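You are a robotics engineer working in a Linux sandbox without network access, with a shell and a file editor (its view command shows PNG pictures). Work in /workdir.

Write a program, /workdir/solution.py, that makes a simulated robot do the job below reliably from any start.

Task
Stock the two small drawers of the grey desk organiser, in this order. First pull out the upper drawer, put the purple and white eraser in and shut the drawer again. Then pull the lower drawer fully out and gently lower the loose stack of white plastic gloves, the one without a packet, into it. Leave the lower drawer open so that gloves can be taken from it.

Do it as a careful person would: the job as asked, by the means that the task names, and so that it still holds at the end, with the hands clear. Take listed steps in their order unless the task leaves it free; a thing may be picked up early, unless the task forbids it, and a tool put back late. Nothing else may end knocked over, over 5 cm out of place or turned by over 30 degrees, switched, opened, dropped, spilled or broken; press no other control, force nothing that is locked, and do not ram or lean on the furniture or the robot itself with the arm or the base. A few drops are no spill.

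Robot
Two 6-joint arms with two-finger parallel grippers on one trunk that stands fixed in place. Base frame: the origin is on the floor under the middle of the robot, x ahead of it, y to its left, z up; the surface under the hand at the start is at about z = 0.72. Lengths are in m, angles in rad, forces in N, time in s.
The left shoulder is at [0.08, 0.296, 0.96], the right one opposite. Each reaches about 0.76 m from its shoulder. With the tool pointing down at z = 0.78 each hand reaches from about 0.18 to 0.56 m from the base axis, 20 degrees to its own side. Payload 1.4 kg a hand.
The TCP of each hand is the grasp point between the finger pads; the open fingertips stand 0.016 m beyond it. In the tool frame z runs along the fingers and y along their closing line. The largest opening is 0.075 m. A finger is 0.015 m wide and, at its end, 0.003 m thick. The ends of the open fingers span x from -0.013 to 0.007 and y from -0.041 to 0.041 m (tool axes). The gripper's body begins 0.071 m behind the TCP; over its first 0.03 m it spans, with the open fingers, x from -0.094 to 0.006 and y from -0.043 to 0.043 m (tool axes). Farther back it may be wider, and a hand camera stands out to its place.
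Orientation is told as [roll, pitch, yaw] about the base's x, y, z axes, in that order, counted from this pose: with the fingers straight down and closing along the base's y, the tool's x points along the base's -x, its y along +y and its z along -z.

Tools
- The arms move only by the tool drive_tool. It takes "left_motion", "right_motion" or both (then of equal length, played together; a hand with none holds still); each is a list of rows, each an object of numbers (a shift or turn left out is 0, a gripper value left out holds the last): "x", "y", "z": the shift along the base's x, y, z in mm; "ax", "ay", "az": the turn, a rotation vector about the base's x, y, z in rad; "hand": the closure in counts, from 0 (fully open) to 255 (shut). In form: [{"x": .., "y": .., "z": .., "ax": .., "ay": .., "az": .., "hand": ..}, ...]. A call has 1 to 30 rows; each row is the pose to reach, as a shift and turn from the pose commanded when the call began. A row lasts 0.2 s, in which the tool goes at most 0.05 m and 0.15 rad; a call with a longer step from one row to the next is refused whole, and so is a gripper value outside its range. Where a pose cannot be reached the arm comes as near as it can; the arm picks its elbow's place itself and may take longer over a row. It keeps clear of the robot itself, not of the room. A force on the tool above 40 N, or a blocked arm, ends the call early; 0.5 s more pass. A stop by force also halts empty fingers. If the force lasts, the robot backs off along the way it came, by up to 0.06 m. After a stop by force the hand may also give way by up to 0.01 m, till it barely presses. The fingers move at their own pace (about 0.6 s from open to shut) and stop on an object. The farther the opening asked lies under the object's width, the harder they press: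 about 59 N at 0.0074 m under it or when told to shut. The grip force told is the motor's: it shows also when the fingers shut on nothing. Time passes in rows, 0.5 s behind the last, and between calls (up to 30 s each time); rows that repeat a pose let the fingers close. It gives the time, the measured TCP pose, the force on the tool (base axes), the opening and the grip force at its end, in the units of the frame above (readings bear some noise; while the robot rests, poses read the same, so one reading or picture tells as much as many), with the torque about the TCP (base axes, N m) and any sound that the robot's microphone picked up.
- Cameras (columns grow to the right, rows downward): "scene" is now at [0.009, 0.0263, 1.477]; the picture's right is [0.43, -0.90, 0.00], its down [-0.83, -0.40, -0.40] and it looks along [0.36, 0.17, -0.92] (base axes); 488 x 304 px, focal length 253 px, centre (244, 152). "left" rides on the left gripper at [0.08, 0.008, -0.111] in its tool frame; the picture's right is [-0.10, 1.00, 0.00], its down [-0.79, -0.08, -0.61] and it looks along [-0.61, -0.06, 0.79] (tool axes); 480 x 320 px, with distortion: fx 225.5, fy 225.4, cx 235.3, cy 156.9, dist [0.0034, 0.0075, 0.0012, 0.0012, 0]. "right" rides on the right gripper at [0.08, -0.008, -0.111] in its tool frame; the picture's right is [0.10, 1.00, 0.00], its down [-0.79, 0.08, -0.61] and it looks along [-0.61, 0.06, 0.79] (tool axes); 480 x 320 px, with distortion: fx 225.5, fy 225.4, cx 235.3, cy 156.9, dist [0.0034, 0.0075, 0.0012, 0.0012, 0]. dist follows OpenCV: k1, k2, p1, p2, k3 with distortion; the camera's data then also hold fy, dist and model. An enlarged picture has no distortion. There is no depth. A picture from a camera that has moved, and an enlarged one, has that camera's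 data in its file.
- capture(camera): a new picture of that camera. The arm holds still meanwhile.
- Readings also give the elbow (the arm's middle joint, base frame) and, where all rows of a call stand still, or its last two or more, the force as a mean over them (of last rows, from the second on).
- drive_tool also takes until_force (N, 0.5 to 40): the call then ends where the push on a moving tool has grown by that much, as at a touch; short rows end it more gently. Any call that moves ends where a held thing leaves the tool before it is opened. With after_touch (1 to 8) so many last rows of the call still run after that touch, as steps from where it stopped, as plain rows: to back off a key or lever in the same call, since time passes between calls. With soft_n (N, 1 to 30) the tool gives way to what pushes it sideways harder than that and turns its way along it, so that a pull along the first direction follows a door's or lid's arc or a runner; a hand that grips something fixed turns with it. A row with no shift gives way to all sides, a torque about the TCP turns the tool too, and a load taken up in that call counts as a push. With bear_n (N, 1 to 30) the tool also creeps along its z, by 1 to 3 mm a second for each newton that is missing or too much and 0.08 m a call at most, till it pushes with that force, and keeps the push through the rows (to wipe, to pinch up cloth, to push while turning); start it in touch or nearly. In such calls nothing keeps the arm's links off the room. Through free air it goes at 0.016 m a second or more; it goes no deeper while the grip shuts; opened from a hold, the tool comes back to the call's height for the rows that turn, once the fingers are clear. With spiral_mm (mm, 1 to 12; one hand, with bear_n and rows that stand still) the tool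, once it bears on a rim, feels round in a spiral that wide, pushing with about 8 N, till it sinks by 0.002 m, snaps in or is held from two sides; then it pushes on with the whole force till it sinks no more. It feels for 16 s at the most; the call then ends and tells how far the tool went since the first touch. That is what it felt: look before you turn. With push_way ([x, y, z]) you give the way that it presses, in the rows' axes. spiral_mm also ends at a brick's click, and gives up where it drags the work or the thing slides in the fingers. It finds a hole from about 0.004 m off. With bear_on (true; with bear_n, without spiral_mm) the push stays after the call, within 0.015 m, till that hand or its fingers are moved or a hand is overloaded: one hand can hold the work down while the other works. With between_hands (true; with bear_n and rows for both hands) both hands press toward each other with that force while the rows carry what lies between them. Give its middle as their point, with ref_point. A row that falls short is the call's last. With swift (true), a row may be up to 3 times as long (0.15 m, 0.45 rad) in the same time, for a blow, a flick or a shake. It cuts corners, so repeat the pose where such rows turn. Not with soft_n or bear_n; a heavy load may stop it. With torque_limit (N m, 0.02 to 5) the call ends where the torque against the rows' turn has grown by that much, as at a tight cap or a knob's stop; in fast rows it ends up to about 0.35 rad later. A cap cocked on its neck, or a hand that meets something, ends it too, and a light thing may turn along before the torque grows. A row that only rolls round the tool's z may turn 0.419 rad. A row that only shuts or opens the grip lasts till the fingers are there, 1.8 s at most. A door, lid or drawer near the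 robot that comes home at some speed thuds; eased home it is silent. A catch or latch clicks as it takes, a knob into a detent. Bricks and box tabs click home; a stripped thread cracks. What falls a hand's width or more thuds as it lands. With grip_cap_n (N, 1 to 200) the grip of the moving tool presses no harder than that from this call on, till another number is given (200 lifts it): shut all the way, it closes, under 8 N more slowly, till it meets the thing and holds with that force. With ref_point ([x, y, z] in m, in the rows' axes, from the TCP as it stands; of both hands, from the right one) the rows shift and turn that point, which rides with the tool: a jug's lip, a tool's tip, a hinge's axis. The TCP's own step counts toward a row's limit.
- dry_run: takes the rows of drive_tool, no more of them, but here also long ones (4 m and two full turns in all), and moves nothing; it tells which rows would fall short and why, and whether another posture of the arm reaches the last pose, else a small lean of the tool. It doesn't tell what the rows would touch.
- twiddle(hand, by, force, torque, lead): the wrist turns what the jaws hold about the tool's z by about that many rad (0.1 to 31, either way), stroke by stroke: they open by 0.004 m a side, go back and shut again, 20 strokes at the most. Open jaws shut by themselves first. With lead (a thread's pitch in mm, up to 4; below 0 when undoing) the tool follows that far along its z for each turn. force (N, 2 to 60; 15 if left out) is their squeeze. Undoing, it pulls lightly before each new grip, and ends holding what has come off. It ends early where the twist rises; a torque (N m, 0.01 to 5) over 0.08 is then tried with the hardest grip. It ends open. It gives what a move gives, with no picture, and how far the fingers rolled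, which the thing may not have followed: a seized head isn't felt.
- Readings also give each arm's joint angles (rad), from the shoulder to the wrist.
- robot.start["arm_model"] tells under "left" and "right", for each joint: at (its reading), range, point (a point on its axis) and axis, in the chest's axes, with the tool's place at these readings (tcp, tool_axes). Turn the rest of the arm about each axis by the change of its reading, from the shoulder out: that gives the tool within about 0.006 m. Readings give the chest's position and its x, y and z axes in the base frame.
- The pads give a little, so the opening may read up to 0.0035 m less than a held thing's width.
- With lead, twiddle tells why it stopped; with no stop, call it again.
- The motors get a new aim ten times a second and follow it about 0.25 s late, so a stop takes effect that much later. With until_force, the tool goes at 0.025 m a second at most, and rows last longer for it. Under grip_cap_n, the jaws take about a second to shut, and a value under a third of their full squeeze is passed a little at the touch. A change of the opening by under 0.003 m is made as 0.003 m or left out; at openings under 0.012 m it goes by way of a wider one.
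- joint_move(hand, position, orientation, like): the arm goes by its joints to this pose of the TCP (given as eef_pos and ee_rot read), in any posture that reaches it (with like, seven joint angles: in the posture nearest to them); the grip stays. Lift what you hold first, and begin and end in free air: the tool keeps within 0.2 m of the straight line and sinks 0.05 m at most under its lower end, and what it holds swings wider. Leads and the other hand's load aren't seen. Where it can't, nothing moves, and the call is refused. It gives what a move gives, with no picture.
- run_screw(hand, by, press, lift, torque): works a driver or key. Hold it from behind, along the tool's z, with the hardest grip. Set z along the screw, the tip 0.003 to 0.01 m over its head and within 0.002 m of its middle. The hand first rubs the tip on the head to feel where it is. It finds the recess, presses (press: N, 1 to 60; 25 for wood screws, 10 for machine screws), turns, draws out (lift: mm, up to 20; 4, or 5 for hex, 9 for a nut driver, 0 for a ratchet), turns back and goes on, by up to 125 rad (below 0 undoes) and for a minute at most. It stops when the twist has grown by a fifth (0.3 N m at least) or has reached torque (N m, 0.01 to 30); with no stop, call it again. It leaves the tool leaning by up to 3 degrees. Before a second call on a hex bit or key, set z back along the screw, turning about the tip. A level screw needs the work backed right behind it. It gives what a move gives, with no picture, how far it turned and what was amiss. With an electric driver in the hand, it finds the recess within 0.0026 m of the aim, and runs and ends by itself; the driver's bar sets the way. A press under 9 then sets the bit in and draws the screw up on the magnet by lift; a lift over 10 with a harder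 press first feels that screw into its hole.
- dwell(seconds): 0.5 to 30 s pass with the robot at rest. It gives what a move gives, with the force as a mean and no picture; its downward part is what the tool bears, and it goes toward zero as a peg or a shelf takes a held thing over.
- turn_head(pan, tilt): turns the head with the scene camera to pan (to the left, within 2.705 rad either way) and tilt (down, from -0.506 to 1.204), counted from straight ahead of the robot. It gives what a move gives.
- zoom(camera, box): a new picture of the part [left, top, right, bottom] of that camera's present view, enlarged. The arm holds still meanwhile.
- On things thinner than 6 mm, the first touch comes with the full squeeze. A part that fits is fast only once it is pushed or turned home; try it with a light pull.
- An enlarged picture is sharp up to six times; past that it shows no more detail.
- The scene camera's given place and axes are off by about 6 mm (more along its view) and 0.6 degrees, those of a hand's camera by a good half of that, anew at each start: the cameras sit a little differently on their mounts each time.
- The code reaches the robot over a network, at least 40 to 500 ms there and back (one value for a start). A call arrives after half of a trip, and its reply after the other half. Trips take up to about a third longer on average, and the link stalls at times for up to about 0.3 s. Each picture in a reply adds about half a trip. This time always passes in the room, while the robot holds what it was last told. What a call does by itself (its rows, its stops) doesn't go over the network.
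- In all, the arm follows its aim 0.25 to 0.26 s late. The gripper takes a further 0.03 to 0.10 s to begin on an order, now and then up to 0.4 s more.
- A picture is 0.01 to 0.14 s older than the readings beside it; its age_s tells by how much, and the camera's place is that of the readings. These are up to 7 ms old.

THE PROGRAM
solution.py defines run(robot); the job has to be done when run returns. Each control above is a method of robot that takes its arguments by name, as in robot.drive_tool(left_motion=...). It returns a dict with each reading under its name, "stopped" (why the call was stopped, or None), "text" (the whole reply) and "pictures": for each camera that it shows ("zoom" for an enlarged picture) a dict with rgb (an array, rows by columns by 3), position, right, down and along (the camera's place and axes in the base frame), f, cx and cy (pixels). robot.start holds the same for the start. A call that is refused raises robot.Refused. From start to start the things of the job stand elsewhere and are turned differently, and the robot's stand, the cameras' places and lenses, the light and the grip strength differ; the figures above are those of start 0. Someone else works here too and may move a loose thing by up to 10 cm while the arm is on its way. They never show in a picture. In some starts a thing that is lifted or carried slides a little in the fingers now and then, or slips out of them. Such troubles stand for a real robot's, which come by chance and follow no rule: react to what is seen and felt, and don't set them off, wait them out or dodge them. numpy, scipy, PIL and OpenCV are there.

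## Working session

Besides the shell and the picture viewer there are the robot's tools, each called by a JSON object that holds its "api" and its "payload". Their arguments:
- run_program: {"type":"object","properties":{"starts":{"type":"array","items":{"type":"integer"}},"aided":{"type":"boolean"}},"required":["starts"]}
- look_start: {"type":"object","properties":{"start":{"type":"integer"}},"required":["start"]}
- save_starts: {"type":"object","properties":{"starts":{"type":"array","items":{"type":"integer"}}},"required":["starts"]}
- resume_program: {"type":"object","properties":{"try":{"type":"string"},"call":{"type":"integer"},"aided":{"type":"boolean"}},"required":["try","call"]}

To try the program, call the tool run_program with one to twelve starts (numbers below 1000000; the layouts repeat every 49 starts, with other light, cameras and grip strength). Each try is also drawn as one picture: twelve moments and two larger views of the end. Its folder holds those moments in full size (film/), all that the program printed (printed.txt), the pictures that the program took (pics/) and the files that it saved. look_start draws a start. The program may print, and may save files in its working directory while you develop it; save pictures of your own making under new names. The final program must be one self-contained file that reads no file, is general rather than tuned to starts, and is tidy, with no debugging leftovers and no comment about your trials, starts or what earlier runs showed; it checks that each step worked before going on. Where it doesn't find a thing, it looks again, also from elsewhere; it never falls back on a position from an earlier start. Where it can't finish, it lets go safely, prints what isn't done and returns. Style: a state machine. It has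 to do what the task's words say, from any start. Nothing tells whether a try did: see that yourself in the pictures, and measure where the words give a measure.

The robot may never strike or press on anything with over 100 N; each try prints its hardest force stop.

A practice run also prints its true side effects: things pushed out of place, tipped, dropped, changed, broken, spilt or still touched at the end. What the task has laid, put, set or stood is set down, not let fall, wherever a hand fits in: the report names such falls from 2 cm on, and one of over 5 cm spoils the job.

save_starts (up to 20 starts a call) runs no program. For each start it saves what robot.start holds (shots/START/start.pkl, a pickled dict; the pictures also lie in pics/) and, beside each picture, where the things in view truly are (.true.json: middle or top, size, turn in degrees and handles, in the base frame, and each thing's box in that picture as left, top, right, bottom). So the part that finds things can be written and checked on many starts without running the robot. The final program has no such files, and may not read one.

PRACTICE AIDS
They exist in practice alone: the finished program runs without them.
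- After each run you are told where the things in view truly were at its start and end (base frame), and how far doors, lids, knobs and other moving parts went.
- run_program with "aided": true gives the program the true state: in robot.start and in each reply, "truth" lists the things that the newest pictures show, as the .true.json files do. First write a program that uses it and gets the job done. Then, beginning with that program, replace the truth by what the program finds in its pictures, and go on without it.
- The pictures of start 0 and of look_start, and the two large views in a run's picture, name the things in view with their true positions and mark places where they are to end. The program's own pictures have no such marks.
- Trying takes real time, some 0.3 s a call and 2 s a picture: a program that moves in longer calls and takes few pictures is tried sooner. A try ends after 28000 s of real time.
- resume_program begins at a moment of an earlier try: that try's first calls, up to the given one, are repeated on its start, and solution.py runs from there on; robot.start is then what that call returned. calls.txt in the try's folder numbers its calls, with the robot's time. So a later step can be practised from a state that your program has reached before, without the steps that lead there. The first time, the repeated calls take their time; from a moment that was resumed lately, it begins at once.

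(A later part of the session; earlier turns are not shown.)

```bash
cd /workdir && wc -l src/*.py && cat dev/build.sh && cat src/g_job.py
```

```text
   77 src/a_geom.py
  127 src/b_models.py
  299 src/c_vision.py
  159 src/d_find.py
  248 src/e_arm.py
  128 src/f_plan.py
  566 src/g_job.py
 1604 total
#!/bin/bash
# build.sh [tail files...]
cd /workdir; cat src/*.py "$@" > solution.py; python3 -c "import ast;ast.parse(open('solution.py').read())" && wc -l solution.py
# ---------------------------------------------------------------------------------------------
# The job
# ---------------------------------------------------------------------------------------------

UPPER_OUT = 135 * MM            # how far the upper drawer is drawn for the eraser
SHUT_WITHIN = 2 * MM
OPEN_WITHIN = 6 * MM
TRAVEL_Z = TABLE_Z + 150 * MM   # fingertips clear of the organiser
GLOVES_HANG = 110 * MM          # how far the stack hangs down from its middle
STACK_THICKNESS = 7.5 * MM      # between the fingers, with all its layers
LIP_OPENING = 15 * MM
LIP_GRIP, ERASER_GRIP, GLOVES_GRIP, GLOVES_PRESS = 20, 25, 30, 14      # N

# Parts of the hand camera's picture: round the fingertips, and round a drawer's front.
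FINGERS_BOX, FRONT_BOX = (120, 60, 360, 220), (75, 0, 405, 220)

RIGHT_REST = pose((0.27, -0.29, 1.03), TOOL_DOWN)
LEFT_REST = pose((0.21, 0.56, 1.02), from_above(55 * DEG, 12 * DEG))
# Where the left hand waits and how the head is turned for a look over the table.
LOOKOUTS = [(LEFT_REST, 0.35, 1.0), (pose((0.3, 0.12, 1.0), from_above(20 * DEG, 10 * DEG)), 0.8, 1.1)]
# The parts of the table that the head's camera enlarges: x, y and half their size.
TABLE_PARTS = [(0.52, 0.2, 0.27), (0.35, 0.45, 0.2), (0.6, 0.45, 0.2), (0.42, -0.05, 0.25)]
# Where the hand's camera searches, in the organiser's frame: x, y and the way it faces.
SEARCH_PLACES = [(-0.22, 0.2, -40), (-0.1, 0.2, 0), (-0.22, 0.3, 30), (-0.27, -0.05, -40)]


class State(Enum):
    """Each state is carried out by the method of Job that bears its name."""
    PREPARE = "making room"
    SURVEY = "looking over the table"
    CHOOSE = "choosing the next step"
    OPEN_UPPER = "pulling out the upper drawer"
    FETCH_ERASER = "picking up the eraser"
    DRAG_ERASER = "drawing the eraser nearer"
    MOVE_ERASER = "moving the eraser clear of the organiser"
    STOW_ERASER = "putting the eraser in"
    SHUT_UPPER = "shutting the upper drawer"
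    OPEN_LOWER = "pulling out the lower drawer"
    FETCH_GLOVES = "picking up the gloves"
    STOW_GLOVES = "lowering the gloves in"
    CHECK_GLOVES = "checking the gloves"
    RETAKE_GLOVES = "taking the gloves off the drawer's rim"
    RECOVER = "backing off"
    DONE = "done"


# How often a state may be entered; each pull at a drawer shifts the light organiser a little.
MOST_VISITS = {**dict.fromkeys(State, 12), State.CHOOSE: 80, State.RECOVER: 30,
               State.OPEN_UPPER: 6, State.OPEN_LOWER: 5, State.RETAKE_GLOVES: 4}


def square(centre, half):
    return np.asarray(centre) + np.array(list(product((-half, half), (-half, half), (0,))))


class Job:
    def __init__(self, robot):
        self.robot = robot
        self.arm, self.other_arm = Arm(robot, "left"), Arm(robot, "right")
        self.visits = Counter()
        self.organiser = None
        self.outs = {UPPER: 0.0, LOWER: 0.0}
        self.unsure = set()         # drawers that may have moved since they were measured
        self.eye_measured = False
        self.eraser = self.gloves = self.grasp = None
        self.sheets, self.packets = [], []
        self.eraser_in = self.gloves_taken = self.gloves_in = False

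    def run(self):
        state = State.PREPARE
        while state is not State.DONE:
            self.visits[state] += 1
            if self.visits[state] > MOST_VISITS[state]:
                self.give_up()
                return
            try:
                state = getattr(self, state.name.lower())()
            except (Trouble, self.robot.Refused) as trouble:
                print(f"Trouble while {state.value}: {trouble}.")
                state = State.RECOVER
        print("Done: the eraser is in the shut upper drawer and the gloves are in the open lower one.")

    # --- Seeing ------------------------------------------------------------------------------

    def at(self, x, y, z):
        return apply(self.organiser, (x, y, z))

    def floor_of(self, drawer):
        return DRAWER_RISE[drawer] + DRAWER_FLOOR_Z

    def planner(self, outs=None):
        return Planner(self.arm, self.organiser, outs or self.outs)

    def hand_in_view(self):
        return placed(hand_faces(self.arm.opening, self.grasp is not None), inverse(self.arm.eye))

    def sight(self, view, loose=()):
        """Learns from a picture of the organiser where the hand is and how far drawers are out."""
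        local = view.at(inverse(self.organiser) @ view.pose)
        fit = locate_organiser(local, self.outs, self.hand_in_view(), loose, self.arm.doubt)
        tool = self.organiser @ fit.camera @ inverse(self.arm.eye)
        if fit.score < POOR_FIT or self.arm.distance_to(tool) > (12 if fit.score > FAIR_FIT else 4) * self.arm.doubt:
            raise Trouble("the organiser isn't seen as expected")
        self.arm.correct(tool)
        self.outs = dict(fit.outs)
        return view.at(tool @ self.arm.eye)

    def table_in(self, view, by_hand):
        """The part of a view that shows the table, or what lies on it."""
        local = view.at(inverse(self.organiser) @ view.pose)
        faces = organiser_faces(self.outs) + (placed(self.hand_in_view(), local.pose) if by_hand else [])
        hidden = grown(draw(faces, local, 1).part != TABLE, 3)
        if not by_hand:
            hidden |= self.arm.hides(view) | self.other_arm.hides(view)
        return ~hidden

    def in_upper_drawer(self, eraser):
        x, y, z = apply(inverse(self.organiser), eraser.pose[:3, 3])
        return -self.outs[UPPER] < x < 20 * MM and abs(y) < DRAWER_INNER_Y and z > DRAWER_RISE[UPPER]

    def erasers_in(self, view, doubt=4 * MM):
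        """What looks like the eraser, in the upper drawer or on the table."""
        found = [eraser for eraser in find_erasers(view, TABLE_Z + self.floor_of(UPPER), doubt)
                 if self.in_upper_drawer(eraser)] + find_erasers(view, TABLE_Z, doubt)
        return sorted((eraser for eraser in found if eraser.misfit < 3), key=lambda eraser: eraser.misfit)

    def gloves_in_view(self, view, by_hand):
        """The white thing on the table that is most like the gloves; the packet bears print."""
        sheets = find_sheets(view, self.table_in(view, by_hand), 25e-4)
        if not by_hand:
            self.sheets += sheets
            self.packets += [sheet.centre for sheet in sheets if sheet.printed > 0.03 and sheet.area > 100e-4]
        plain = [sheet for sheet in sheets if sheet.printed < 0.01 and sheet.cut < 0.6
                 and np.ptp(sheet.points, axis=0).max() < 0.35
                 and all(norm(sheet.centre - packet) > 0.13 for packet in self.packets)]
        return max(plain, key=lambda sheet: sheet.area * (1 - sheet.cut), default=None)

    def look_from_head(self, pan, tilt):
        """Finds the organiser and then, beside it, the thing that is to go in next."""
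        self.robot.turn_head(pan=pan, tilt=tilt)
        whole = View.of(self.robot.capture(camera="scene")["pictures"]["scene"])
        correction = np.eye(4)

        def enlarge(x, y, half):
            box = whole.box_round(square((x, y, TABLE_Z), half))
            view = View.of(self.robot.zoom(camera="scene", box=box)["pictures"]["zoom"])
            return view.at(correction @ view.pose)

        for part in TABLE_PARTS:
            view = enlarge(*part)
            if part is TABLE_PARTS[0]:
                found, score = find_organiser(view, self.outs)
                if score < POOR_FIT and self.organiser is None:
                    return
                if self.organiser is None or (score > FAIR_FIT and norm(between(self.organiser, found)[:3]) > 35 * MM):
                    self.organiser = found
                    self.arm.forget_flaws()
                if score > POOR_FIT:
                    correction = self.organiser @ inverse(found)
                    view = view.at(correction @ view.pose)
            self.gloves = self.gloves or self.gloves_in_view(view, by_hand=False)
            for eraser in [] if self.eraser_in else self.erasers_in(view)[:3]:
                self.eraser = self.eraser or next(iter(self.erasers_in(enlarge(*eraser.pose[:2, 3], 0.07))), None)
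            if self.next_thing():
                return

    def look_from_hand(self, x, y, yaw):
        self.hover(self.at(x, y, 0.2), (5, 15, 25), MAX_OPENING, yaw * DEG)
        view = self.arm.look()
        if self.eraser_in:
            self.gloves = self.gloves_in_view(view, by_hand=True)
        else:
            self.eraser = next(iter(self.erasers_in(view)), None)

    def next_thing(self):
        return self.gloves if self.eraser_in else self.eraser

    def view_drawers(self):
        """Looks at the whole of both drawers from above and before them, and measures them."""
        self.hover(self.at(-0.19, 0, 0.17), (20, 30, 10), MAX_OPENING)
        corners = list(product((-0.2, 0.05), (-0.13, 0.1), (0, 0.11)))
        view = self.arm.look(self.arm.box_round(apply(self.organiser, corners)))
        local = view.at(inverse(self.organiser) @ view.pose)
        for drawer in self.unsure:
            self.outs = max((align_organiser(local, {**self.outs, drawer: out}, self.hand_in_view(), [drawer],
                                             ROUGH_TO_FINE[:2]) for out in np.linspace(0, STROKE, 11)),
                            key=lambda fit: fit.score).outs
        upper = self.outs[UPPER]
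        view = self.sight(view, [UPPER, LOWER])
        if UPPER not in self.unsure and abs(self.outs[UPPER] - upper) < 10 * MM:
            self.outs[UPPER] = upper    # it was measured better from the front
        self.unsure.clear()
        return view

    def measure_eye(self):
        """Finds how the hand's camera truly sits, from the open fingers against the light."""
        for x, tilt in ((-0.15, 35), (-0.12, 45)):
            self.hover(self.at(x, 0, 0.215), [tilt], MAX_OPENING)
            fit = align_fingers(self.arm.look(FINGERS_BOX).at(self.arm.mount), self.arm.opening)
            if fit.score > 0.75:
                self.arm.eye = fit.camera
                self.sight(self.arm.look((60, 0, 420, 240)))
                self.eye_measured = True
                return
        raise Trouble("the fingers aren't seen clearly")

    # --- Moving ------------------------------------------------------------------------------

    def travel(self, target, opening=None, step=30 * MM):
        """Goes to the target straight if that is clear, else over the organiser."""
        start = self.arm.tool
        if self.organiser is not None and not self.way_is_clear(start, target):
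            above = [shifted(tool, Z * max(0, TRAVEL_Z - apply(tool, TIP)[2])) for tool in (start, target)]
            if opening is not None and self.arm.distance_to(above[0]) > 5 * MM:
                self.arm.go(above[0], step=step)
            self.arm.go(*above, target, opening=opening, step=step)
        else:
            self.arm.go(target, opening=opening, step=step)

    def way_is_clear(self, start, target):
        way = self.arm.line(start, target, 15 * MM)
        return (min(lowest(tool, MAX_OPENING) for tool in way) > TABLE_Z + 35 * MM
                and self.planner().clear(way, MAX_OPENING, (50 if self.grasp else 22) * MM))

    def hover(self, point, tilts, opening=None, yaw=0.0):
        """Brings the fingertips to the point, from above, at the first of the tilts in reach."""
        tools = [tip_at(point, from_above(heading(self.organiser) + yaw, tilt * DEG)) for tilt in tilts]
        self.travel(next(filter(self.arm.reaches, tools), tools[0]), opening)

    def advance(self, point, step=3 * MM):
        """Takes the fingertips to the point without turning the hand."""
        self.arm.shift(point - self.arm.tip, step)

    def face_drawer(self, drawer, height, opening, goal):
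        """Brings the fingertips close before a drawer's front, at that height on it."""
        def spot(out, gap):
            return self.at(-out - gap, 0, DRAWER_RISE[drawer] + height)

        flat, steep = (from_the_front(heading(self.organiser), pitch * DEG) for pitch in (26, 30))
        ends = [spot(min(self.outs[drawer], goal), 0), spot(self.outs[drawer], 50 * MM), spot(goal, 30 * MM)]
        axes = flat if self.arm.reaches(*(tip_at(end, flat) for end in ends), margin=0.04) else steep
        loose = [drawer] if self.outs[drawer] > SHUT_WITHIN else []
        self.travel(tip_at(spot(self.outs[drawer], 50 * MM), axes), opening)
        self.sight(self.arm.look(FRONT_BOX), loose)
        self.arm.go(tip_at(spot(self.outs[drawer], 27 * MM), axes), step=6 * MM)
        self.sight(self.arm.look(FRONT_BOX), loose)
        self.advance(spot(self.outs[drawer], 14 * MM))

    def slide(self, drawer, travel):
        """Moves the drawer that is held or touched that far outward, and measures where it got."""
        self.unsure.add(drawer)
        before = self.arm.tip
        self.arm.shift(self.organiser[:3, 0] * -travel, 8 * MM)
        self.outs[drawer] = min(STROKE, self.outs[drawer] + (before - self.arm.tip) @ self.organiser[:3, 0])
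        self.sight(self.arm.look(FRONT_BOX), [drawer])
        self.unsure.remove(drawer)

    def leave_drawer(self, drawer):
        self.unsure.add(drawer)
        self.arm.shift(-30 * MM * self.arm.tool[:3, 2], 8 * MM)
        self.sight(self.arm.look(FRONT_BOX), [drawer])
        self.unsure.remove(drawer)

    def pull(self, drawer, goal):
        """Pinches the lip of a drawer and draws it out."""
        height = LIP_Z + 1.5 * MM
        self.face_drawer(drawer, height, LIP_OPENING, goal)
        reach = LIP_OPENING / 2 * -self.arm.tool[2, 2]
        self.advance(self.at(-self.outs[drawer] - reach - 0.5 * MM, 0, DRAWER_RISE[drawer] + height))
        if not 2 * MM < self.arm.grip(LIP_GRIP) < 8 * MM:
            raise Trouble("the fingers missed the lip")
        self.sight(self.arm.look(FRONT_BOX))
        for _ in range(3):
            if self.outs[drawer] < goal - 3.5 * MM:
                self.slide(drawer, min(75 * MM, goal - self.outs[drawer]) + 5 * MM)
            if self.arm.opening < 1.5 * MM:
                self.unsure.add(drawer)
                raise Trouble("the lip slipped from the fingers")
        self.arm.release(LIP_OPENING)
        self.leave_drawer(drawer)

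    def plan_grasp(self):
        """The best grasp of the eraser as the drawers stand, or None."""
        planner = self.planner()
        return planner.grasp(self.eraser, 14 * MM, limit=12) or planner.grasp(self.eraser, 8 * MM)

    def plan_set_down(self, spots, outs):
        """The tool's pose that sets the eraser down on the first of the spots that will do, or None."""
        planner = self.planner(outs)
        tools = (planner.set_down(self.eraser, self.grasp, spots, margin) for margin in (11 * MM, 6 * MM))
        return next((tool for tool in tools if tool is not None), None)

    def let_go(self, opening):
        self.arm.release(opening)
        self.grasp = None

    # --- States ------------------------------------------------------------------------------

    def prepare(self):
        self.other_arm.go(RIGHT_REST)
        return State.SURVEY

    def survey(self):
        """Looks for the next thing from the head and, where that fails, from the hand."""
        self.eraser, self.gloves, self.sheets = None, None, []
        for rest, pan, tilt in LOOKOUTS:
            if not self.next_thing():
                self.travel(rest)
                self.look_from_head(pan, tilt)
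        if self.organiser is None:
            raise Trouble("the organiser isn't found")
        if not self.eye_measured:
            self.measure_eye()
        for place in SEARCH_PLACES:
            if not self.next_thing():
                self.look_from_hand(*place)
        return State.CHOOSE

    def upper_is_open(self):
        return self.outs[UPPER] > UPPER_OUT - 12 * MM

    def choose(self):
        upper_is_shut = self.outs[UPPER] < SHUT_WITHIN
        if not self.eraser_in:
            return self.choose_for_eraser(upper_is_shut)
        if not upper_is_shut:
            return State.SHUT_UPPER
        if self.outs[LOWER] < STROKE - OPEN_WITHIN:
            return State.OPEN_LOWER
        if not self.gloves_in:
            return State.SURVEY if self.gloves is None else State.FETCH_GLOVES
        self.travel(LEFT_REST)
        return State.DONE

    def choose_for_eraser(self, upper_is_shut):
        """The drawer is opened first, unless it would then hide the eraser or bar the way to it."""
        if self.eraser is None:
            return State.SURVEY if upper_is_shut else State.SHUT_UPPER
        if self.upper_is_open():
            if self.plan_grasp():
                return State.FETCH_ERASER
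            self.eraser_in = self.in_upper_drawer(self.eraser)
            return State.SHUT_UPPER
        if self.in_upper_drawer(self.eraser) or self.planner({**self.outs, UPPER: STROKE}).grasp(
                self.eraser, 14 * MM, limit=16):
            return State.OPEN_UPPER
        return State.FETCH_ERASER if upper_is_shut else State.SHUT_UPPER

    def open_upper(self):
        self.pull(UPPER, UPPER_OUT)
        return State.CHOOSE

    def approach_eraser(self, grasp):
        """Comes down to the eraser, aiming anew by two looks; gives the tool's pose on it."""
        tool = grasp.tool
        self.travel(lookout(tool), max(grasp.opening, 40 * MM))
        for half, height in ((0.14, 28 * MM), (0.07, 7 * MM)):
            expected = self.eraser.pose
            seen = self.erasers_in(self.arm.look(self.arm.box_round(square(expected[:3, 3], half))))
            if not seen:
                raise Trouble("the eraser is no longer where it was")
            self.eraser = seen[0]
            shift = self.eraser.pose[:3, 3] - expected[:3, 3]
            turn = (heading(self.eraser.pose) - heading(expected) + np.pi / 2) % np.pi - np.pi / 2
            if norm(shift) > 16 * MM or abs(turn) > 12 * DEG:
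                self.arm.go(lookout(tool))
                return None
            tool = flat_pose(*self.eraser.pose[:3, 3], turn) @ pose(-expected[:3, 3]) @ tool
            self.arm.go(shifted(tool, height * Z), step=height / 2, opening=grasp.opening)
        self.arm.touch_down()
        return tool

    def fetch_eraser(self):
        grasp = self.plan_grasp()
        if grasp is None:
            return State.DRAG_ERASER
        tool = self.approach_eraser(grasp)
        if tool is None:
            return State.CHOOSE
        width = self.arm.grip(ERASER_GRIP)
        sections = [section for section in ERASER_SECTIONS if abs(section[0] - width) < 3.5 * MM]
        if not sections:
            raise Trouble("the fingers missed the eraser")
        self.eraser = self.eraser._replace(width=sections[0][0], height=sections[0][1])
        self.grasp = grasp._replace(tool=tool)
        self.arm.shift(30 * MM * Z, 10 * MM)
        return self.carry_on()

    def drag_eraser(self):
        """Where the fingers can't get round the eraser, their tips draw it into the open."""
        drag = self.free_spots()[0] - self.eraser.pose[:3, 3]
        drag *= min(1, 120 * MM / norm(drag))
        planner = self.planner()
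        grasp = planner.touch(self.eraser, drag, 10 * MM) or planner.touch(self.eraser, drag, 3 * MM)
        if grasp is None:
            raise Trouble("the eraser lies out of reach")
        if self.approach_eraser(grasp) is None:
            return State.CHOOSE
        start = shifted(self.arm.tool, -4 * MM * Z)
        self.arm.go(start, shifted(start, drag), step=6 * MM)
        self.arm.shift(60 * MM * Z, 15 * MM)
        return State.SURVEY

    def free_spots(self):
        """Places on the table beside the drawers' way that are clear of the gloves and the packet."""
        spots = [self.at(x, y, 0) for y in (0.17, 0.22, 0.12) for x in (-0.2, -0.14, -0.26)]
        return sorted(spots, key=lambda spot: any(np.linalg.norm(sheet.points - spot, axis=1).min() < 70 * MM
                                                  for sheet in self.sheets))

    def carry_on(self):
        if self.eraser_in:
            return State.STOW_GLOVES
        return State.STOW_ERASER if self.upper_is_open() else State.MOVE_ERASER

    def move_eraser(self):
        tool = self.plan_set_down(self.free_spots(), {**self.outs, UPPER: STROKE})
        if tool is None:
            raise Trouble("there is no room to set the eraser down")
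        self.travel(shifted(tool, 40 * MM * Z), step=20 * MM)
        self.arm.go(shifted(tool, 10 * MM * Z), step=10 * MM)
        self.arm.touch_down()
        self.let_go(self.eraser.width + 12 * MM)
        self.arm.shift(60 * MM * Z, 15 * MM)
        return State.SURVEY

    def stow_eraser(self):
        spots = [self.at(share * -self.outs[UPPER], 0, self.floor_of(UPPER)) for share in (0.55, 0.61, 0.48)]
        tool = self.plan_set_down(spots, self.outs)
        if tool is None:
            return State.MOVE_ERASER
        self.travel(shifted(tool, 75 * MM * Z), step=20 * MM)
        self.sight(self.arm.look())
        self.arm.go(shifted(tool, 25 * MM * Z), step=10 * MM)
        self.advance(apply(tool, TIP) + 2 * MM * Z, 4 * MM)
        self.let_go(self.eraser.width + 12 * MM)
        self.arm.shift(75 * MM * Z, 15 * MM)
        seen = self.erasers_in(self.arm.look())
        if not (seen and self.in_upper_drawer(seen[0])):
            raise Trouble("the eraser isn't seen in the drawer")
        self.eraser_in = True
        return State.CHOOSE

    def shut_upper(self):
        """Pushes the drawer home with the shut fingers, the last of the way slowly."""
        height = LIP_Z - 18 * MM
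        self.face_drawer(UPPER, height, 0.0, 0.0)
        self.advance(self.at(-self.outs[UPPER] - 2 * MM, 0, DRAWER_RISE[UPPER] + height))
        if self.outs[UPPER] > 30 * MM:
            self.slide(UPPER, 16 * MM - self.outs[UPPER])
        self.unsure.add(UPPER)
        self.advance(self.at(1.5 * MM, 0, DRAWER_RISE[UPPER] + height), 0.8 * MM)
        self.outs[UPPER] = 0.0
        self.leave_drawer(UPPER)
        return State.CHOOSE if self.eraser_in else State.SURVEY

    def open_lower(self):
        self.pull(LOWER, STROKE)
        self.view_drawers()
        return State.CHOOSE

    def fetch_gloves(self):
        """Presses the open fingers on the stack, so that they gather all its layers."""
        for _ in range(3):
            self.hover(self.gloves.centre + (-70 * MM, 0, 130 * MM), (20, 28, 10, 36), MAX_OPENING)
            self.gloves = self.gloves_in_view(self.arm.look(), by_hand=True)
            if self.gloves is None:
                raise Trouble("the gloves are no longer where they were")
            if self.gloves.cut < 0.1:
                break
        grasp = self.planner().pinch(self.gloves.centre, self.gloves.yaw, (MAX_OPENING, 55 * MM), 8 * MM)
        if grasp is None:
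            raise Trouble("the gloves lie out of reach")
        self.arm.go(lookout(grasp.tool), shifted(grasp.tool, 18 * MM * Z), step=15 * MM, opening=grasp.opening)
        view = self.arm.look()
        table = self.table_in(view, by_hand=True)
        pixels = view.project(self.gloves.points)
        columns, rows = pixels[view.shows(pixels)].astype(int).T
        if white_on(view, table)[rows, columns].sum() < 0.7 * table[rows, columns].sum():
            raise Trouble("the gloves are no longer where they were")
        self.arm.touch_down()
        with self.arm.pressing(GLOVES_PRESS):
            self.arm.grip(GLOVES_GRIP)
        return self.hold_gloves(grasp)

    def retake_gloves(self):
        spot = self.at(-0.5 * self.outs[LOWER], 0, self.floor_of(LOWER))
        grasp = self.planner().pinch(spot, heading(self.organiser), (45 * MM, 35 * MM), 6 * MM)
        if grasp is None:
            raise Trouble("the hand doesn't fit into the drawer")
        self.travel(shifted(grasp.tool, 70 * MM * Z), grasp.opening)
        self.arm.go(shifted(grasp.tool, 8 * MM * Z), step=8 * MM)
        self.arm.grip(GLOVES_GRIP)
        return self.hold_gloves(grasp._replace(offset=50 * MM))

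    def hold_gloves(self, grasp):
        """A stack that is held by its top layers alone unfolds, and hangs down farther."""
        if self.arm.opening < 2 * MM:
            raise Trouble("the fingers missed the gloves")
        self.grasp = grasp._replace(offset=max(grasp.offset, 70 * MM * (self.arm.opening < STACK_THICKNESS)))
        self.gloves_taken = True
        return State.STOW_GLOVES

    def stow_gloves(self):
        carry_z = TABLE_Z + DRAWER_RIM_Z + GLOVES_HANG + self.grasp.offset + 40 * MM
        self.arm.shift((carry_z - self.arm.tip[2]) * Z, 15 * MM)
        if self.arm.opening < 1.5 * MM:
            raise Trouble("the gloves slipped from the fingers")
        spot = self.at(-0.45 * self.outs[LOWER], 0, self.floor_of(LOWER) + 15 * MM)
        ways = [[tip_at(point, from_above(heading(self.organiser), tilt * DEG))
                 for point in (np.r_[spot[:2], carry_z], spot)] for tilt in (22, 28, 34)]
        above, inside = next((way for way in ways if self.arm.reaches(*way)), ways[-1])
        self.arm.go(above, step=15 * MM)
        self.arm.go(inside, step=7 * MM)
        self.let_go(30 * MM)
        self.arm.shift(100 * MM * Z, 10 * MM)
        return State.CHECK_GLOVES

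    def check_gloves(self):
        """The gloves' folds have to show in the drawer, and nowhere round it."""
        view = self.view_drawers()
        inside, round_it = folds_at_lower_drawer(view.at(inverse(self.organiser) @ view.pose), self.outs,
                                                 self.hand_in_view())
        if inside < 0.08:
            return State.SURVEY
        self.gloves_in = round_it < 0.01
        return State.CHOOSE if self.gloves_in else State.RETAKE_GLOVES

    def recover(self):
        """Goes on with a thing that is still held; else frees the fingers and looks round anew."""
        self.arm.note(self.robot.dwell(seconds=0.5))
        if self.grasp and self.arm.opening > (1.5 * MM if self.eraser_in else 7 * MM):
            return self.carry_on()
        self.grasp = None
        self.back_off()
        if self.gloves_taken:
            return State.CHECK_GLOVES
        if self.unsure:
            self.view_drawers()
        return State.SURVEY

    def back_off(self):
        level = -self.arm.tool[2, 2] < np.cos(46 * DEG)
        self.arm.release(max(self.arm.opening, LIP_OPENING if level else 34 * MM))
        if self.arm.tip[2] < TRAVEL_Z - 20 * MM:
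            with suppress(Trouble):
                self.arm.shift(-25 * MM * self.arm.tool[:3, 2] if level else 40 * MM * Z, 10 * MM)

    def give_up(self):
        """Puts a held thing back where it was taken, draws the hand away and tells what is left."""
        with suppress(Trouble, self.robot.Refused):
            if self.grasp:
                self.travel(shifted(self.grasp.tool, 60 * MM * Z), step=15 * MM)
                self.arm.go(shifted(self.grasp.tool, 10 * MM * Z), step=8 * MM)
                self.arm.touch_down()
            self.back_off()
            self.travel(LEFT_REST)
        steps = {"the eraser is not in the upper drawer": self.eraser_in,
                 "the upper drawer is not shut": self.outs[UPPER] < SHUT_WITHIN,
                 "the lower drawer is not fully out": self.outs[LOWER] > STROKE - OPEN_WITHIN,
                 "the gloves are not wholly in the lower drawer": self.gloves_in}
        left = [step for step, done in steps.items() if not done] or ["the hand is not drawn back"]
        print(f"Not done: {'; '.join(left)}.")


def run(robot):
    Job(robot).run()
```

```bash
cd /workdir && cat src/a_geom.py src/b_models.py src/d_find.py
```

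```text
"""Stocks the two small drawers of the desk organiser with the left hand.

The job runs as a state machine (class Job). The arm's readings are some millimetres and degrees
off, so the hand is steered by pictures: models of the organiser, the eraser and the fingers are
drawn and aligned with what the cameras show. Lengths are in metres, angles in radians.
"""
from collections import Counter, namedtuple
from contextlib import contextmanager, suppress
from dataclasses import dataclass, replace
from enum import Enum
from functools import lru_cache
from itertools import product

import cv2
import numpy as np
from scipy.optimize import least_squares
from scipy.spatial.transform import Rotation

# ---------------------------------------------------------------------------------------------
# Poses (4 x 4 matrices)
# ---------------------------------------------------------------------------------------------

MM = 0.001
DEG = np.pi / 180
X, Y, Z = np.eye(3)
TOOL_DOWN = np.diag([-1.0, 1.0, -1.0])


def rot(vector):
    return Rotation.from_rotvec(vector).as_matrix()


def rotvec(matrix):
    return Rotation.from_matrix(matrix).as_rotvec()


def pose(position=(0, 0, 0), axes=None):
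    result = np.eye(4)
    result[:3, 3] = position
    if axes is not None:
        result[:3, :3] = axes
    return result


def inverse(frame):
    return pose(-frame[:3, :3].T @ frame[:3, 3], frame[:3, :3].T)


def apply(frame, points):
    return np.asarray(points, float) @ frame[:3, :3].T + frame[:3, 3]


def shifted(frame, shift):
    return pose(frame[:3, 3] + shift, frame[:3, :3])


def between(start, end):
    """The shift and the turn (a rotation vector) that lead from one pose to another."""
    return np.r_[end[:3, 3] - start[:3, 3], rotvec(end[:3, :3] @ start[:3, :3].T)]


def moved(frame, change):
    return pose(frame[:3, 3] + change[:3], rot(change[3:]) @ frame[:3, :3])


def heading(frame):
    return np.arctan2(frame[1, 0], frame[0, 0])


def flat_pose(x, y, z, yaw):
    return pose((x, y, z), rot(Z * yaw))


def norm(vector):
    return float(np.linalg.norm(vector))


# ---------------------------------------------------------------------------------------------
# Shapes of the organiser and of the hand
#
# The organiser's frame has its origin on the table, at the front of the drawers and in their
# middle; x runs into the organiser and z up. Boxes are (x0, x1, y0, y1, z0, z1, tone), in mm.
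# ---------------------------------------------------------------------------------------------

Face = namedtuple("Face", "corners normal shade part")
TABLE, BEYOND, HAND, BODY, UPPER, LOWER = range(6)

TABLE_Z = 0.72
STROKE = 145 * MM
DRAWER_RISE = {LOWER: 0.0, UPPER: 50.7 * MM}
DRAWER_FACE_X = -1 * MM
DRAWER_INNER_Y = 46 * MM
DRAWER_FLOOR_Z = 8 * MM
DRAWER_RIM_Z = 50.6 * MM
LIP_X, LIP_Z = -7 * MM, 49.1 * MM

BODY_BOXES = [
    (0, 184, 52.2, 55, 0, 112.3, 1.0),              # walls of the drawer column
    (0, 184, -54.6, -51.8, 0, 112.3, 1.0),
    (181.2, 184, -231, 55, 0, 112.3, 1.0),          # back wall
    (0.4, 3.2, -51.8, 52.2, 103.3, 112.3, 1.0),     # rail, roof, shelf and base of the column
    (3.2, 181.2, -51.8, 52.2, 103.3, 105.8, 1.0),
    (3.5, 181.2, -51.8, 52.2, 53.2, 55.8, 0.5),
    (0.4, 181.2, -51.8, 52.2, 0, 5.4, 0.8),
    (4, 181.2, -51.8, 52.2, 5.4, 103.3, 0.3),       # the dark inside
    (0.7, 3.3, -228.2, -54.6, 0, 43.5, 1.0),        # walls and floor of the open bins
    (61.5, 63.7, -228.2, -54.6, 0, 49.3, 1.0),
    (116.5, 118.7, -228.2, -54.6, 0, 77.7, 1.0),
    (3.3, 181.2, -228.2, -54.6, 0, 5.4, 0.4),
]
BIN_END_WALL = [(0, 0), (184, 0), (184, 112.3), (10, 43.5), (0, 43.5)]
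DRAWER_BOXES = [
    (-7, -0.9, -48.9, 48.9, 47.8, 50.6, 1.2),       # lip
    (-0.9, 1.4, -48.2, 48.2, 6.1, 50.6, 1.0),       # front, sides and floor
    (1.4, 175, -48.2, -46, 6.1, 50.6, 1.0),
    (1.4, 175, 46, 48.2, 6.1, 50.6, 1.0),
    (1.4, 175, -46, 46, 6.1, 8, 0.7),
]

# Sections of a finger in the tool frame, in mm: z, x0, x1 and y0, y1 beyond half the opening.
FINGER_SECTIONS = [(16, -7.5, 5.4, -0.1, 2.5), (-10.4, -34.4, 4.9, 1.0, 7.6),
                   (-35, -66, 4, 0.7, 18.6), (-50, -94, 4, 0.7, 28), (-71, -94, 4, 0.7, 28)]
# The hand behind its fingers: rail, motor and camera.
HAND_BOXES = [(-94, 6, -47, 47, -100, -71, 0), (-85, -15, -35, 35, -240, -100, 0),
              (-15, 104, -12, 28, -140, -100, 0)]
TIP = np.array([-1.0, 0.0, 16.0]) * MM
MAX_OPENING = 75 * MM


def loft(first, second, part, tone):
    """The faces of the convex solid that joins two polygons."""
    first, second = np.array(first, float) * MM, np.array(second, float) * MM
    middle = (first.mean(0) + second.mean(0)) / 2
    sides = [np.array([first[i - 1], first[i], second[i], second[i - 1]]) for i in range(len(first))]
    faces = []
    for corners in [first, second] + sides:
        normal = np.cross(corners, np.roll(corners, -1, 0)).sum(0)
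        normal /= norm(normal)
        if normal @ (corners.mean(0) - middle) < 0:
            corners, normal = corners[::-1], -normal
        light = 1.0 if part == HAND else 0.72 + 0.28 * normal[2] + 0.1 * abs(normal[0])
        faces.append(Face(corners, normal, tone * light, part))
    return faces


def rectangle(x0, x1, y0, y1, z):
    return [(x0, y0, z), (x1, y0, z), (x1, y1, z), (x0, y1, z)]


def box_faces(boxes, part):
    return [face for *plan, z0, z1, tone in boxes
            for face in loft(rectangle(*plan, z0), rectangle(*plan, z1), part, tone)]


def placed(faces, frame):
    return [face._replace(corners=apply(frame, face.corners), normal=frame[:3, :3] @ face.normal)
            for face in faces]


BODY_FACES = box_faces(BODY_BOXES, BODY) + loft(
    [(x, -231, z) for x, z in BIN_END_WALL], [(x, -228.2, z) for x, z in BIN_END_WALL], BODY, 1.0)
DRAWER_FACES = {drawer: box_faces(DRAWER_BOXES, drawer) for drawer in (UPPER, LOWER)}


def drawer_frame(drawer, out):
    return pose((-out, 0, DRAWER_RISE[drawer]))


def organiser_faces(outs):
    """The organiser with each drawer drawn out by outs[drawer]."""
    return BODY_FACES + [face for drawer, out in outs.items()
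                         for face in placed(DRAWER_FACES[drawer], drawer_frame(drawer, out))]


def finger_faces(opening, margin=0.0):
    half, faces = opening / 2 / MM, []
    for side in (1, -1):
        rings = [rectangle(x0 - margin, x1 + margin, side * (half + y0 - margin),
                           side * (half + y1 + margin), z + margin)
                 for z, x0, x1, y0, y1 in FINGER_SECTIONS]
        for first, second in zip(rings, rings[1:]):
            faces += loft(first, second, HAND, 0.17)
    return faces


def hand_faces(opening, holding=False):
    """What the hand hides from its own camera, with or without the eraser in it."""
    half = max(47, opening / 2 / MM + 30)
    boxes = [(-94, 8, -half, half, -100, -62, 0.17)] + [(-42, 42, -13, 13, -8, 24, 0.17)] * holding
    return finger_faces(opening, 1.0) + box_faces(boxes, HAND)


@lru_cache(maxsize=None)
def hand_points(opening):
    """Points all over the hand, in the tool frame."""
    points = []
    for face in finger_faces(opening) + box_faces(HAND_BOXES, HAND):
        a, b, c, d = face.corners
        count = int(max(norm(b - a), norm(c - d)) / (9 * MM)) + 2
        for start, end in zip(np.linspace(a, b, count), np.linspace(d, c, count)):
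            points.extend(np.linspace(start, end, int(norm(end - start) / (9 * MM)) + 2))
    return np.array(points)


# ---------------------------------------------------------------------------------------------
# Finding the things
# ---------------------------------------------------------------------------------------------

ERASER_LENGTH = 62 * MM
ERASER_WIDTH = 21.5 * MM
ERASER_SECTIONS = [(ERASER_WIDTH, 12 * MM), (12 * MM, ERASER_WIDTH)]    # lying flat, lying on an edge
SLEEVE_LENGTH = 37 * MM
SLEEVE_OFFSET = 11 * MM         # from the middle of the sleeve to that of the eraser

# An eraser's pose is at the middle of its foot.
Eraser = namedtuple("Eraser", "pose width height misfit")
# Of a white thing on the table: cut is the hidden share of its outline, printed the coloured share.
Sheet = namedtuple("Sheet", "centre yaw area points cut printed")


def find_organiser(view, outs):
    """Searches the table before the robot for the organiser; gives its pose and the fit's score."""
    def settled(seed, camera):
        found = view.pose @ inverse(camera)
        middle = np.array([0.09, -0.09, 0.05])
        x, y, _ = view.at_height(view.project(apply(found, middle)), seed[2, 3] + middle[2])
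        return flat_pose(x, y, seed[2, 3], heading(found)) @ pose(middle * (-1, -1, 0))

    def aimed(seed, reach, rolls=(0,)):
        peak, camera = aim_at_organiser(view.at(inverse(seed) @ view.pose), outs, reach, rolls)
        return peak, settled(seed, camera)

    seeds = [aimed(flat_pose(x, y, TABLE_Z, yaw * DEG), 0.2)
             for x in (0.5, 0.68) for y in (0.05, 0.3) for yaw in (-30, -15, 0, 15, 30)]
    best = (None, 0.0)
    for _, seed in sorted(seeds, key=lambda item: -item[0])[:4]:
        seed = aimed(seed, 0.04, (-5 * DEG, 0, 5 * DEG))[1]
        fit = align_organiser(view.at(inverse(seed) @ view.pose), outs, spread=(0.05, 0.05))
        if fit.score > best[1]:
            best = (settled(seed, fit.camera), fit.score)
        if fit.score > 0.55:
            break
    return best


def true_colours(view):
    """Red, green and blue without the camera's colour cast; most of the room is grey."""
    rgb = blur(view.rgb.astype(np.float32), 0.6) + 1
    cast = np.median((rgb / rgb.mean(2, keepdims=True)).reshape(-1, 3), axis=0)
    return np.moveaxis(rgb / cast, 2, 0)


def patches(mask, least):
    count, labels, stats, _ = cv2.connectedComponentsWithStats(mask.astype(np.uint8))
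    return [labels == label for label in range(1, count) if stats[label, cv2.CC_STAT_AREA] >= least]


def pixels_of(patch):
    return np.argwhere(patch)[:, ::-1] + 0.5


def sleeve_corners(frame, width, height, camera):
    """The corners of the least and of the most that shows of the sleeve; a side seen askew may not."""
    eye = apply(inverse(frame), camera)
    shown = np.clip(4 * (abs(eye[1]) - width / 2) / norm(eye) - 1, 0, 1)
    least = [(-width / 2, height), (width / 2, height), (np.sign(eye[1]) * width / 2, height * (1 - shown))]
    most = list(product((-width / 2, width / 2), (0, height)))
    return [apply(frame, [(x, y, z) for x in (-SLEEVE_LENGTH / 2, SLEEVE_LENGTH / 2) for y, z in section])
            for section in (least, most)]


def fit_eraser(view, patch, floor, doubt):
    """Lays the sleeve's outline on a purple patch; doubt is how unsure the camera's height is."""
    angles = np.arange(32) * np.pi / 16
    ways = np.array([np.cos(angles), np.sin(angles)])
    pixels, camera = pixels_of(patch), view.pose[:3, 3]
    outline = (pixels @ ways).max(0) + 0.3
    plan = view.at_height(pixels, floor + 10 * MM)[:, :2]
    axis = np.linalg.eigh(np.cov(plan.T))[1][:, 1]
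    scale = norm(camera - (*plan.mean(0), floor)) / view.f
    noise = 0.4 * MM + 0.5 * scale

    def misfits(guess, width, height):
        x, y, lift, yaw = guess
        least, most = ((view.project(corners) @ ways).max(0) for corners in
                       sleeve_corners(flat_pose(x, y, floor - lift, yaw), width, height, camera))
        gaps = (np.clip(outline, least, most) - outline) * scale
        return np.r_[gaps / noise / 2, lift / doubt]

    fits = [(least_squares(misfits, [*plan.mean(0), 0, np.arctan2(axis[1], axis[0]) + turn], args=section,
                           x_scale=[MM, MM, MM, 0.03], max_nfev=25), section)
            for section in ERASER_SECTIONS for turn in (0, np.pi / 2)]
    fit, (width, height) = min(fits, key=lambda item: item[0].cost + 3 * (item[1][0] < item[1][1]))
    x, y, lift, yaw = fit.x

    def brightness(end):
        spot = apply(flat_pose(x, y, floor - lift, yaw), (end * (SLEEVE_LENGTH / 2 + SLEEVE_OFFSET), 0, height))
        return cv2.getRectSubPix(view.rgb, (3, 3), tuple(map(float, view.project(spot) - 0.5))).mean()

    frame = flat_pose(x, y, floor, yaw) @ pose(X * SLEEVE_OFFSET * max((1, -1), key=brightness))
    return Eraser(frame, width, height, float(np.sqrt(np.mean(fit.fun ** 2)) * 2))


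def find_erasers(view, floor, doubt):
    """The purple patches that fit the eraser, if it lies at that height; the best come first."""
    red, green, blue = true_colours(view)
    level = green + 0.08 * np.percentile(green, 98) + 3
    purple = (blue - green > 0.15 * level) & (red - green > 0.04 * level)
    core = (blue - green > 0.28 * level) & (red - green > 0.12 * level) & (blue - green < 4 * (red - green))
    found = []
    for patch in patches(grown(purple, 2), 40):
        patch &= purple
        if (patch & core).sum() < max(8, 0.25 * patch.sum()):
            continue
        patch &= blue - green > 0.4 * np.percentile((blue - green)[patch], 70)
        middle = view.at_height(pixels_of(patch).mean(0), floor)
        area = patch.sum() * (norm(middle - view.pose[:3, 3]) / view.f) ** 2
        cut = patch[[0, -1]].any() or patch[:, [0, -1]].any()
        if 200 * MM ** 2 < area < 2500 * MM ** 2 and not cut:
            found.append(fit_eraser(view, patch, floor, doubt))
    return sorted(found, key=lambda eraser: eraser.misfit)


def white_on(view, table):
    """Where something white is seen in the part of the view that should show the table."""
    _, green, blue = true_colours(view)
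    dark = np.percentile(green[table], 20) if table.any() else 0
    bright = green > max(1.6 * dark, dark + 0.35 * (np.percentile(green, 99) - dark))
    return grown(~grown(~(table & bright & (blur(blue - 0.92 * green, 1.5) > 0)), 1), 1)


def find_sheets(view, table, least):
    """The white things of at least that area, as they would lie if flat on the table."""
    _, green, blue = true_colours(view)
    hidden = ~table
    hidden[[0, -1]] = hidden[:, [0, -1]] = True
    found = []
    for patch in patches(white_on(view, table), 30):
        points = view.at_height(pixels_of(patch), TABLE_Z + 4 * MM)
        areas = apply(inverse(view.pose), points)[:, 2] ** 3 / view.f ** 2 / (view.pose[2, 3] - TABLE_Z)
        if areas.sum() < least:
            continue
        tint = (blue[patch] - green[patch]) / green[patch]
        yaw = cv2.minAreaRect((points[:, :2] / MM).astype(np.float32))[2] * DEG
        outline = patch & grown(~patch | hidden, 1)
        found.append(Sheet(np.average(points, 0, areas), (yaw + np.pi / 4) % (np.pi / 2) - np.pi / 4,
                           float(areas.sum()), points, np.mean(grown(hidden, 2)[outline]),
                           np.mean(tint > np.median(tint) + 0.08)))
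    return found



def folds_at_lower_drawer(view, outs, hand):
    """Edges that the organiser doesn't have: their share of the drawer's inside and of a band round it."""
    drawing = draw(organiser_faces(outs) + placed(hand, view.pose), view)
    plain = ~grown((drawn_edges(drawing, 1.2) ** 2).sum(2) > 0.1, 2) & ~grown(drawing.part == HAND, 8)
    steepness = np.linalg.norm(slope(blur(light_level(view), 1.5)), axis=2)[plain]
    x, y, _ = view.at_height(pixels_of(plain), DRAWER_RIM_Z).T
    beyond = np.maximum(np.abs(y) - DRAWER_INNER_Y, -outs[LOWER] - x)
    inside = (beyond < 0) & (drawing.part[plain] == LOWER)
    band = (2 * MM < beyond) & (beyond < 45 * MM) & (x < 0)
    return [np.sum(steepness[part] > least) / max(part.sum(), 500) for part, least in ((inside, 0.04), (band, 0.06))]
```

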